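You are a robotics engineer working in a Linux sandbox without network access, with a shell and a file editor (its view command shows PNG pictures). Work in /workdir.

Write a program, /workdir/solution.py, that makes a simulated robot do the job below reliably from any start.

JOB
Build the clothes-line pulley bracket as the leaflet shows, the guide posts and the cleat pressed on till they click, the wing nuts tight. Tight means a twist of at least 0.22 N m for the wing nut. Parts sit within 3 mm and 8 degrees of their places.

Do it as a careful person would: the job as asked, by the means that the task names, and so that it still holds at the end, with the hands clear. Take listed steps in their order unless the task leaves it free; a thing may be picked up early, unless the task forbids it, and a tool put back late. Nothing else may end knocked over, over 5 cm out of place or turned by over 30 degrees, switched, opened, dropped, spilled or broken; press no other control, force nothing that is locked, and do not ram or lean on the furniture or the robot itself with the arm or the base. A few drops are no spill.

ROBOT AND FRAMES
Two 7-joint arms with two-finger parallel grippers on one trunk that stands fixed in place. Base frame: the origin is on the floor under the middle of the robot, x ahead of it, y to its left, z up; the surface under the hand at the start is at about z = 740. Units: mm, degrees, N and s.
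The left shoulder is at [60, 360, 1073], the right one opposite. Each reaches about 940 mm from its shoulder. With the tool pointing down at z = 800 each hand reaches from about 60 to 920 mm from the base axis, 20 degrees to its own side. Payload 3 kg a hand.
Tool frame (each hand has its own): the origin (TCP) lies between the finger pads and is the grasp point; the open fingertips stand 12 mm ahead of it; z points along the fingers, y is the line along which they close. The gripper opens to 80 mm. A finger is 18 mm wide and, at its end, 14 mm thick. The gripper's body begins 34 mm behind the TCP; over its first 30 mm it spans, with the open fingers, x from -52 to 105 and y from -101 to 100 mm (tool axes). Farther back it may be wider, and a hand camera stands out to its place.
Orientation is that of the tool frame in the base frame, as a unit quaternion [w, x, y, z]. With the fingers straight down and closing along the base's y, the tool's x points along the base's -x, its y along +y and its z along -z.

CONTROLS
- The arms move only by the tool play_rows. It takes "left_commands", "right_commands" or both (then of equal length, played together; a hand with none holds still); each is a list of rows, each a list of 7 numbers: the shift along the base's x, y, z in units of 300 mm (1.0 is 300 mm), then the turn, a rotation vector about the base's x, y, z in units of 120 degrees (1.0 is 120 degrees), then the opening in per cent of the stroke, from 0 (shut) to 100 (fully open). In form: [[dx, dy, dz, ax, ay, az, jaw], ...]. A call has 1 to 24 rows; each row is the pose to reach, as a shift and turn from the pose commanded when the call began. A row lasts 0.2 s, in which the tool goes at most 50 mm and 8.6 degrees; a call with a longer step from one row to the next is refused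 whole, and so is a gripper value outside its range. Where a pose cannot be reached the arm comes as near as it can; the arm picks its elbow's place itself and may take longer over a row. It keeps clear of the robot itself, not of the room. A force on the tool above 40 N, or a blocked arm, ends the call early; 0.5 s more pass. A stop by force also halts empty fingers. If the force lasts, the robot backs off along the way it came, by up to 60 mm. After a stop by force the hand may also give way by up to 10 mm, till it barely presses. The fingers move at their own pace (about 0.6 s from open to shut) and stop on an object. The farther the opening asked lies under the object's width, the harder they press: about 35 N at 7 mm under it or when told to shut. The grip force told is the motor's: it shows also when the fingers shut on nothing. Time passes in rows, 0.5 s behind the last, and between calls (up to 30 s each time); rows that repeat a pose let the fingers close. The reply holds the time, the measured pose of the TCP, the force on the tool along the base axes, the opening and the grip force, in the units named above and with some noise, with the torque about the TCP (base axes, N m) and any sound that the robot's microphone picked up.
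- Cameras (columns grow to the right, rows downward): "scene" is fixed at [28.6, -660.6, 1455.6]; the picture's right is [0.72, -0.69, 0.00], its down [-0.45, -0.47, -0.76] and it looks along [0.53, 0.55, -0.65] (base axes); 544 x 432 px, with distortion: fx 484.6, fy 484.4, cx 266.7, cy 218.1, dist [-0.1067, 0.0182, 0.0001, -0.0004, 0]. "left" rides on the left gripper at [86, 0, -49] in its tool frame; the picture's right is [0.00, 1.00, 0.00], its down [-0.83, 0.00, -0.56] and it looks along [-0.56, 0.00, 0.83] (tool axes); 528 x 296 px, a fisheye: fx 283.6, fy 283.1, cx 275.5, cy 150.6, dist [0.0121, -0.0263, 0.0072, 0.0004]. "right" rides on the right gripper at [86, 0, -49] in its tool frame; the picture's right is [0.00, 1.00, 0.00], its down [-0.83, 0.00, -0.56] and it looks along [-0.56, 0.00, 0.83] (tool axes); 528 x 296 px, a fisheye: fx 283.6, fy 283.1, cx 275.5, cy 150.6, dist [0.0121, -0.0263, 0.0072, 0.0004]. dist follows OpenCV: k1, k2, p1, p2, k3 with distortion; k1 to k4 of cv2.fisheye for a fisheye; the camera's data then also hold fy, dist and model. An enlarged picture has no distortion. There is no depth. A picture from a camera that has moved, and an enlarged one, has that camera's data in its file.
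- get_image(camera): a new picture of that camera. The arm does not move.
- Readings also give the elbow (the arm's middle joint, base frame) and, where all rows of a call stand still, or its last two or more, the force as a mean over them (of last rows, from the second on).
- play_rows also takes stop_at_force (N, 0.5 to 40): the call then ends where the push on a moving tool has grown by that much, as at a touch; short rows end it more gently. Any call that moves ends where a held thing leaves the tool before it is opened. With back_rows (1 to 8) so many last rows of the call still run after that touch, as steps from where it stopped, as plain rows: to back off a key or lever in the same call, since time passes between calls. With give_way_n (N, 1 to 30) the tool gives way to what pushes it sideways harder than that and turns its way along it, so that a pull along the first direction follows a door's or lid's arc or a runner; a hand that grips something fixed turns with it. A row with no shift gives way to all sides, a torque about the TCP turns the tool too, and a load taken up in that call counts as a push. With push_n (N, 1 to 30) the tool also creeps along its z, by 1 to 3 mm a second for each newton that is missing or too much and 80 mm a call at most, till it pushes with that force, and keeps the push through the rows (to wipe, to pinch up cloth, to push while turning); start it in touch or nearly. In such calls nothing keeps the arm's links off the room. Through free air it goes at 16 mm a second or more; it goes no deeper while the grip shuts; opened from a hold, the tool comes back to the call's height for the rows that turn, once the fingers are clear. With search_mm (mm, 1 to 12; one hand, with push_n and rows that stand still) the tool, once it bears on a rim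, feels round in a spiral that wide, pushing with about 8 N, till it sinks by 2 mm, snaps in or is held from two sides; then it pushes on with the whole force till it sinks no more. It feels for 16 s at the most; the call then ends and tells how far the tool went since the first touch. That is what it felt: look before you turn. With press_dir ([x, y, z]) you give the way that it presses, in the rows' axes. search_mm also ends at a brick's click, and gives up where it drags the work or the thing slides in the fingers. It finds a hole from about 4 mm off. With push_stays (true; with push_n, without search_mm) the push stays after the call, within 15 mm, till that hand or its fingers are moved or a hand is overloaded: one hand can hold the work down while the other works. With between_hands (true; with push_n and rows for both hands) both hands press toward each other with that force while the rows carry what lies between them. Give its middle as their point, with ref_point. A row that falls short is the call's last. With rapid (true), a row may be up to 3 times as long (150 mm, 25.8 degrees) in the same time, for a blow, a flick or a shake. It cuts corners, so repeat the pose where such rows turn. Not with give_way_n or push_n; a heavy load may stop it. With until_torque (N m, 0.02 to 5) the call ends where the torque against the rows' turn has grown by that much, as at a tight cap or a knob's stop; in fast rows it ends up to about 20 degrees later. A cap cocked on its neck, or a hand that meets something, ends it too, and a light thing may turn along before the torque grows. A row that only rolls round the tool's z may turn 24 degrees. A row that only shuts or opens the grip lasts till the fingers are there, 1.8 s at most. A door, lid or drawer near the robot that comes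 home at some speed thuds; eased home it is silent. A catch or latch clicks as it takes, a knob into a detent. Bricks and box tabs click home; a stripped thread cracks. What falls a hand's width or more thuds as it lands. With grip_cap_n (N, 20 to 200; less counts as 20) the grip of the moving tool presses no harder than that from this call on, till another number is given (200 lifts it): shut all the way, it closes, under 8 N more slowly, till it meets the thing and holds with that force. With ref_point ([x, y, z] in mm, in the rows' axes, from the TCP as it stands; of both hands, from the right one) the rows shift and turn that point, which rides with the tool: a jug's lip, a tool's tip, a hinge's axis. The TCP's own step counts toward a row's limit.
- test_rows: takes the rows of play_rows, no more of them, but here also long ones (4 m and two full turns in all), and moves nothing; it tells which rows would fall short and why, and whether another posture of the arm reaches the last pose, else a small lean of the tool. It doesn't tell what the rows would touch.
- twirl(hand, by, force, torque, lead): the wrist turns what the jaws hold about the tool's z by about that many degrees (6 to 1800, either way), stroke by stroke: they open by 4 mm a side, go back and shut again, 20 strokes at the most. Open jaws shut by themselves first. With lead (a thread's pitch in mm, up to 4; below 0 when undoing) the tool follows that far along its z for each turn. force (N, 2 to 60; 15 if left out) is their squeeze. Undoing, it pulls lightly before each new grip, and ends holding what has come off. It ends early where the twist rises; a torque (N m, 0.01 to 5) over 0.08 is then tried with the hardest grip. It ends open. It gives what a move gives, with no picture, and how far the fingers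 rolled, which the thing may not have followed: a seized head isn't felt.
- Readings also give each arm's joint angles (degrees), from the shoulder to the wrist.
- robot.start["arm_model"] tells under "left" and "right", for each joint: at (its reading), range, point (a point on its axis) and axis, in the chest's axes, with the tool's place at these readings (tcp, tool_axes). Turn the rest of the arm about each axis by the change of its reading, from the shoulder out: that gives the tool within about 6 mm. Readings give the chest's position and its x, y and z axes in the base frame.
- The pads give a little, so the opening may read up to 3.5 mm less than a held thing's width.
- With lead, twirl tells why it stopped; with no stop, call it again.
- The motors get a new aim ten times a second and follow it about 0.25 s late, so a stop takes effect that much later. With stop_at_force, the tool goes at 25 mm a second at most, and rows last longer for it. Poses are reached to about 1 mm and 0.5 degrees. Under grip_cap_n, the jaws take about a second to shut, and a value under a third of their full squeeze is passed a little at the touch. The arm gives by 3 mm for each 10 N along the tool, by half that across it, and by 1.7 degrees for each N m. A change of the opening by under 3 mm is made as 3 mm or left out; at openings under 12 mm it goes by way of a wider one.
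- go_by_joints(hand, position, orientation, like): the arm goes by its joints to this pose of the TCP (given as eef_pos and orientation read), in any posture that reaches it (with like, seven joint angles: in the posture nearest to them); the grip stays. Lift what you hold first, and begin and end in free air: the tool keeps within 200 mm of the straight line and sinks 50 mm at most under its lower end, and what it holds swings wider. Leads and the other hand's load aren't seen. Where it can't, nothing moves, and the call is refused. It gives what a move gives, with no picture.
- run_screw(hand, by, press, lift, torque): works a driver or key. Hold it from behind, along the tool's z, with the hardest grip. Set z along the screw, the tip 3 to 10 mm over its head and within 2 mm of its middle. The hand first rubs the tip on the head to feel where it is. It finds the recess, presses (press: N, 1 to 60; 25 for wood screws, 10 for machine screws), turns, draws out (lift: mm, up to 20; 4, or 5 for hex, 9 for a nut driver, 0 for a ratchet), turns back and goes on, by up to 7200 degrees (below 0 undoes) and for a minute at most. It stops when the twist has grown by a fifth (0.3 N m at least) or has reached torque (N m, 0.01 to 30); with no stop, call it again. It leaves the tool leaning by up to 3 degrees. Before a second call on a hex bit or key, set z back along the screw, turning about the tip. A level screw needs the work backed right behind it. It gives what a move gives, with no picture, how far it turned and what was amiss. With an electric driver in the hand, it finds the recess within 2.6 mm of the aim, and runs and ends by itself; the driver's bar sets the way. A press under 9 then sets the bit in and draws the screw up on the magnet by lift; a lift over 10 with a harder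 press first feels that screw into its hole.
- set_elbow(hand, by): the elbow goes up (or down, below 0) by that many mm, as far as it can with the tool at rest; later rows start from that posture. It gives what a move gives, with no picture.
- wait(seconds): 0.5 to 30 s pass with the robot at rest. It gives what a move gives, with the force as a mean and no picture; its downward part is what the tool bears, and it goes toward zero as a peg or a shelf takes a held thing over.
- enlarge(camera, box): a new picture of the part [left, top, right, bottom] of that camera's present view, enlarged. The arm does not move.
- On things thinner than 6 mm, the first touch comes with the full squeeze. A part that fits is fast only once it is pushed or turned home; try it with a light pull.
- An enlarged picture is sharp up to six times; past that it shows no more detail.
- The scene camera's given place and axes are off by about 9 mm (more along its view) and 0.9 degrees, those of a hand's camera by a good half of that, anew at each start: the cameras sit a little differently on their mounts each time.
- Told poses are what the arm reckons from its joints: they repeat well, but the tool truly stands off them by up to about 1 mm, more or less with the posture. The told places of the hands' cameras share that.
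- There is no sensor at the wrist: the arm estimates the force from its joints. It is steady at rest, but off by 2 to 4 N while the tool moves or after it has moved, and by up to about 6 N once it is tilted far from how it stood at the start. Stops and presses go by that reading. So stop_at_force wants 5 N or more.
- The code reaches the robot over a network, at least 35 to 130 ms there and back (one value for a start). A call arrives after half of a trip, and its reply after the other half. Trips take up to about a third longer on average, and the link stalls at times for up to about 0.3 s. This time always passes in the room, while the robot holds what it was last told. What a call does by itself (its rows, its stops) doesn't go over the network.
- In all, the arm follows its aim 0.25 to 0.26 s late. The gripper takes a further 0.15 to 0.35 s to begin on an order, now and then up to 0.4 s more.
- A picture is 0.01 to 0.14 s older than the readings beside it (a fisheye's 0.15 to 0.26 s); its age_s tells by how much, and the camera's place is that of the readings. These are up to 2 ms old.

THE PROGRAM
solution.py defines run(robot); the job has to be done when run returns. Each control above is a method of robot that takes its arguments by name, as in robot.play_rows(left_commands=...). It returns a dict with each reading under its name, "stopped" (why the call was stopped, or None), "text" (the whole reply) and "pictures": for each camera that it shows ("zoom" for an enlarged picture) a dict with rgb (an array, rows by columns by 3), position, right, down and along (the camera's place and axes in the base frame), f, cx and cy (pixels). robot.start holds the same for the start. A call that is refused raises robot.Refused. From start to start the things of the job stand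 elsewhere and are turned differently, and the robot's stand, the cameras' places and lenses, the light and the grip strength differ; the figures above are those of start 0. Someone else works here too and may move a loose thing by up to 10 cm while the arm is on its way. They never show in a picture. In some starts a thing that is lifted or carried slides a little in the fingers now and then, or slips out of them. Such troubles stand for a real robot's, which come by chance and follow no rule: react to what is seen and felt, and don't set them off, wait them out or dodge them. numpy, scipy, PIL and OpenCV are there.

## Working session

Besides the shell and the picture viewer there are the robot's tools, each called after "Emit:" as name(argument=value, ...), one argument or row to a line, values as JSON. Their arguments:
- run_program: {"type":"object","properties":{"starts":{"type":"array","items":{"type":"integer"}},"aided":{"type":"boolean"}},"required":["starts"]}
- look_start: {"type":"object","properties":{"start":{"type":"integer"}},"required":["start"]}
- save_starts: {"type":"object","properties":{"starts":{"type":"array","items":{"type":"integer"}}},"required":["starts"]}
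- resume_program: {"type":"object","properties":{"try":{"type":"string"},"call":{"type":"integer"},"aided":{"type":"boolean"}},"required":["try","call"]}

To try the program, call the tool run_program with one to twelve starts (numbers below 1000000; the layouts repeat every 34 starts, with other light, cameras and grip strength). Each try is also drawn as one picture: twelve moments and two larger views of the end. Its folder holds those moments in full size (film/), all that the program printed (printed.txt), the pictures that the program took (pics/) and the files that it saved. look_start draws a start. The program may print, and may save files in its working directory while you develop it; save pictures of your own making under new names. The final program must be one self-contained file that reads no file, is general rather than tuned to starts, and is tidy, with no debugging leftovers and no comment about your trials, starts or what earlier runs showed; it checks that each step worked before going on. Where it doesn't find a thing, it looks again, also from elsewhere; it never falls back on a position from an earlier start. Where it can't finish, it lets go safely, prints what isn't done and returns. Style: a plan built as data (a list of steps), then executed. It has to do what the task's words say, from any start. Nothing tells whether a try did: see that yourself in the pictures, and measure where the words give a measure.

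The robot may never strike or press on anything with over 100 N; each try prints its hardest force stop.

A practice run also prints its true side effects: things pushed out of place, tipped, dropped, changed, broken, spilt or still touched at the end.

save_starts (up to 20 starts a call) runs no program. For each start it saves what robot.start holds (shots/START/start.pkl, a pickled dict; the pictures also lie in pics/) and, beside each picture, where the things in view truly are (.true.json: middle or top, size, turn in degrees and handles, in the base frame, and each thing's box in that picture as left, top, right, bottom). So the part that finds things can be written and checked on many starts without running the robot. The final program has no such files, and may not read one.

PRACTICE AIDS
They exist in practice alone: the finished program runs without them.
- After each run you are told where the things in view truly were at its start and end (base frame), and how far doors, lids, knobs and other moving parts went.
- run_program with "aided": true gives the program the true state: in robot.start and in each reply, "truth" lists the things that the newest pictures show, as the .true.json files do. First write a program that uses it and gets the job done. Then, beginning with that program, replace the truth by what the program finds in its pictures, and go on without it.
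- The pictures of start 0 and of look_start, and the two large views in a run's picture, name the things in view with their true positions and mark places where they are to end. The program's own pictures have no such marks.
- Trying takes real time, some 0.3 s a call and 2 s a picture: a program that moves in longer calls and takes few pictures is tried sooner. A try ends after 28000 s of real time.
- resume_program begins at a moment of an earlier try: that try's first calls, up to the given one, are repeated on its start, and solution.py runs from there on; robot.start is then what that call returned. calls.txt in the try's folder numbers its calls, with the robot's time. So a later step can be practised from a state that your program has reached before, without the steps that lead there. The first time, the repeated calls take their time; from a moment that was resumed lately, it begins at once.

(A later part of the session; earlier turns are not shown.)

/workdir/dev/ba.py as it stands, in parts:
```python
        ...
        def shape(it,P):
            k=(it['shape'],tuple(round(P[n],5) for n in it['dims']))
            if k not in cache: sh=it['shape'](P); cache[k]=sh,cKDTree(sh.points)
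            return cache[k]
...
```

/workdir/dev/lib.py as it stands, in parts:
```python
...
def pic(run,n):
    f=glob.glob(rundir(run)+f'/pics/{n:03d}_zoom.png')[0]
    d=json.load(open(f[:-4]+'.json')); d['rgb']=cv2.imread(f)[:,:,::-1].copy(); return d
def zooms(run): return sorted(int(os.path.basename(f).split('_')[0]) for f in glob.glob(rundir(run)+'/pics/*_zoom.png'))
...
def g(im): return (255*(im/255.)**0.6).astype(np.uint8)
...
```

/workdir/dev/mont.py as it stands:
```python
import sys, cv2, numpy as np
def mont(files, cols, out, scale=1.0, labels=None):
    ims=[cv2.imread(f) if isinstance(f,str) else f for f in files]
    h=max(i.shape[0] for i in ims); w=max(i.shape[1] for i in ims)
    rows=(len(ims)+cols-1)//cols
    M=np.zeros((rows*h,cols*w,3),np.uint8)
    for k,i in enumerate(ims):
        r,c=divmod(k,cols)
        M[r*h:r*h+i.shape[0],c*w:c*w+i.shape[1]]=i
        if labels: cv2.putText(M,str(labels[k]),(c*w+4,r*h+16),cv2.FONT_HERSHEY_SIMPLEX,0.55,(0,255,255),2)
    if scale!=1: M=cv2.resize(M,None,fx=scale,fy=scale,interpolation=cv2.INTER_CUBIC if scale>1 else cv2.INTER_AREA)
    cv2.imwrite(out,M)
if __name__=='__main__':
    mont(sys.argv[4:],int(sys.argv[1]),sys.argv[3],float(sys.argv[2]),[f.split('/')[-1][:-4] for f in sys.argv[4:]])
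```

```bash
cd /workdir; sed -n 1805,1845p solution.py; cd dev; cat > /tmp/m.py <<'E'
from lib import *
r=(40,260); zs=[z for z in zooms(r) if 240<=z<=325]
mont([g(pic(r,z)['rgb'][:,:,::-1].copy()) for z in zs],5,'/workdir/a.png',.5,[str(z) for z in zs])
E
cp /tmp/m.py m_.py; python3 m_.py
```

```text
        raise Trouble(f"the {step.name} is not on its seat")

    def height_of(self, step):
        """How far the part stands above its seat."""
        return self.inspect(step)[2, 3] - self.seat_of(step)[2, 3]

    def push_down(self, step, height, forces):
        """Presses straight on the part's top with shut fingers, harder and harder till it clicks."""
        arm = self.active
        tall = SHAPES[step.name].corners[:, 2].max()
        home = tool_pose(place_of(self.seat_of(step)) + (0, 0, tall + 12), bearing(arm.aim[:3, 0]))
        arm.set_jaw(0)
        if not self.lower(arm, raised(home, -7), slow=height + 15):
            raise Trouble(f"the fingers missed the {step.name}")
        unloaded = arm.force[:2]
        for force in forces:
            ease = shift(*(arm.force[:2] - unloaded) / (3 * STIFFNESS), (arm.force[2] - force) / STIFFNESS)
            if self.clicked() or arm.glide(ease @ arm.aim, step=1.5 if force < 40 else 15, rest=2):
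                break
        arm.glide(raised(home, height + 45))
        arm.set_jaw(60)

    def clicked(self):
        return any("snap" in sound or "click" in sound for sound in self.heard)

    def press(self, step, way):
        height = self.height_of(step)
        for hardest in (52, 62):
            if not self.clicked():
                self.push_down(step, height, (16, 23, 28, 32, hardest))
                height = self.height_of(step)
        if height > (1.5 if self.clicked() else 0.6):
            raise Trouble(f"the {step.name} has not clicked home")
        return step.seat

    def lay(self, step, way):
        height = self.height_of(step)
        if step.name == "bar" and height > 1.8:
            self.push_down(step, height, (12, 20))
            height = self.height_of(step)
        if height > 2.6:
```

View /workdir/a.png

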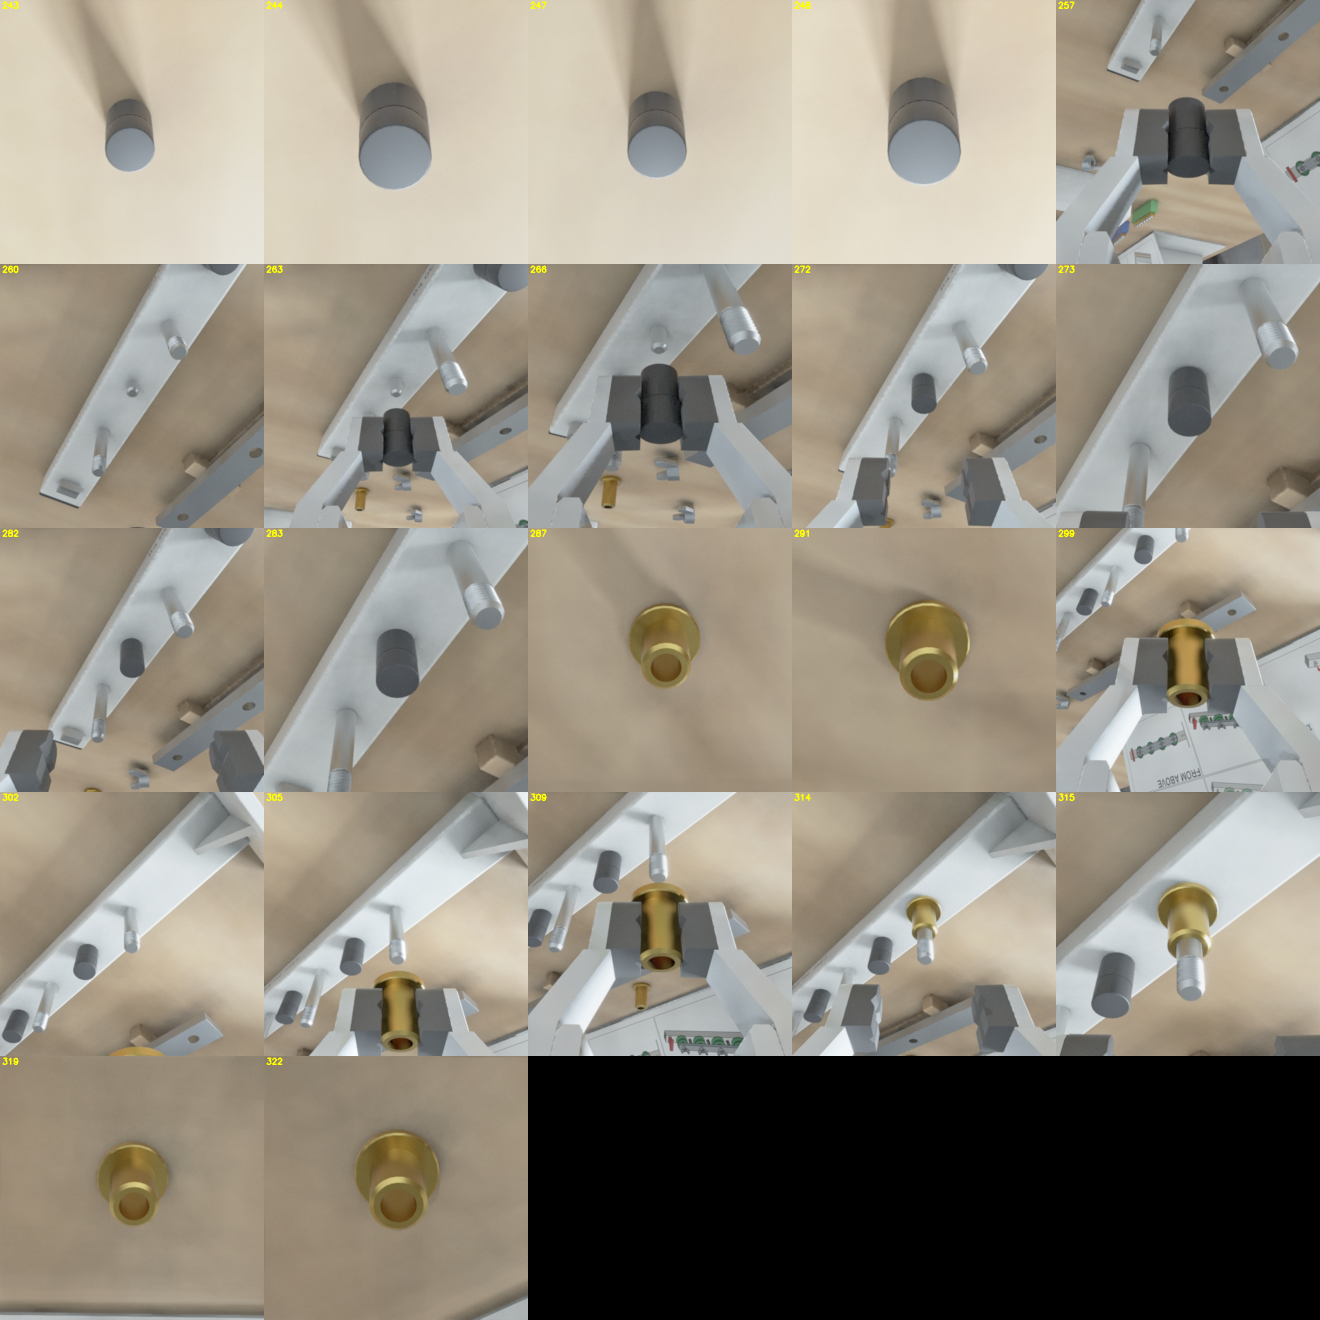

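```bash
cd /workdir/dev; cat > m_.py <<'E'
from lib import *
ims=[];lab=[]
for d in sorted(glob.glob('/workdir/runs/040_start*')):
    s=int(d.split('start')[-1]); r=(40,s); zs=zooms(r)
    calls=open(d+'/calls.txt').read().splitlines()
    # first picture in which a brass part fills the centre, after the posts
    first=None
    for i,z in enumerate(zs):
        if i<25: continue
        im=pic(r,z)['rgb']; h,w=im.shape[:2]
        hsv=cv2.cvtColor(im[h//3:2*h//3,w//3:2*w//3],cv2.COLOR_RGB2HSV)
        bg=np.median(cv2.cvtColor(im,cv2.COLOR_RGB2HSV)[...,1])
        m=((hsv[...,0]>14)&(hsv[...,0]<32)&(hsv[...,1]>max(bg+45,170))).mean()
        if m>.15: first=i; break
    if first is None: print(s,'none'); continue
    z=zs[first-1]; ims.append(g(pic(r,z)['rgb'][:,:,::-1].copy())); lab.append(f'{s} #{z}')
mont(ims,4,'/workdir/a.png',.6,lab); print(lab)
E
python3 m_.py; rm m_.py
```

```text
['260 #283', '261 #334', '262 #337', '263 #276', '264 #335', '267 #278', '268 #300', '269 #338', '270 #295', '271 #291', '5017 #298', '73006 #275']
```

View /workdir/a.png

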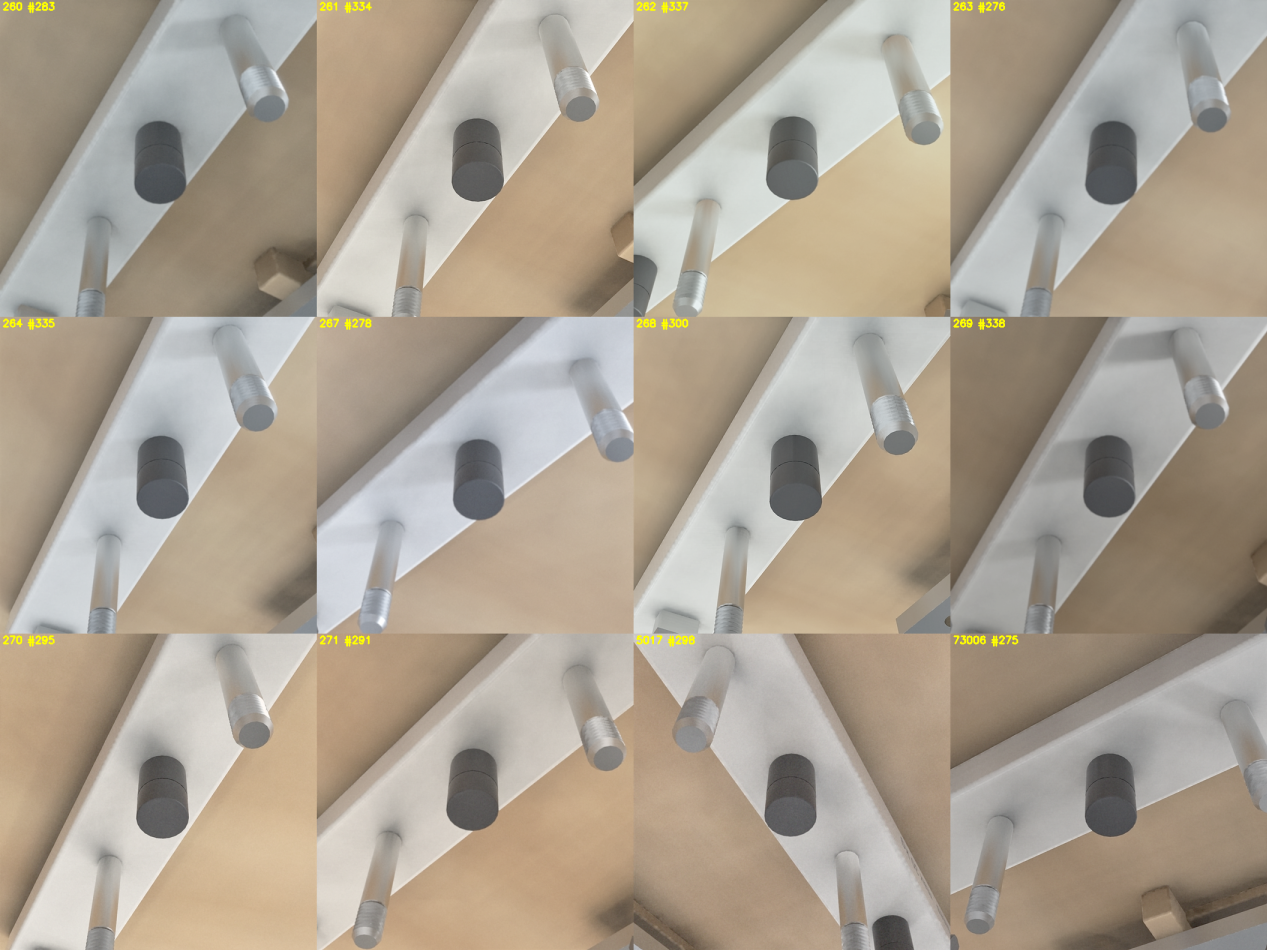

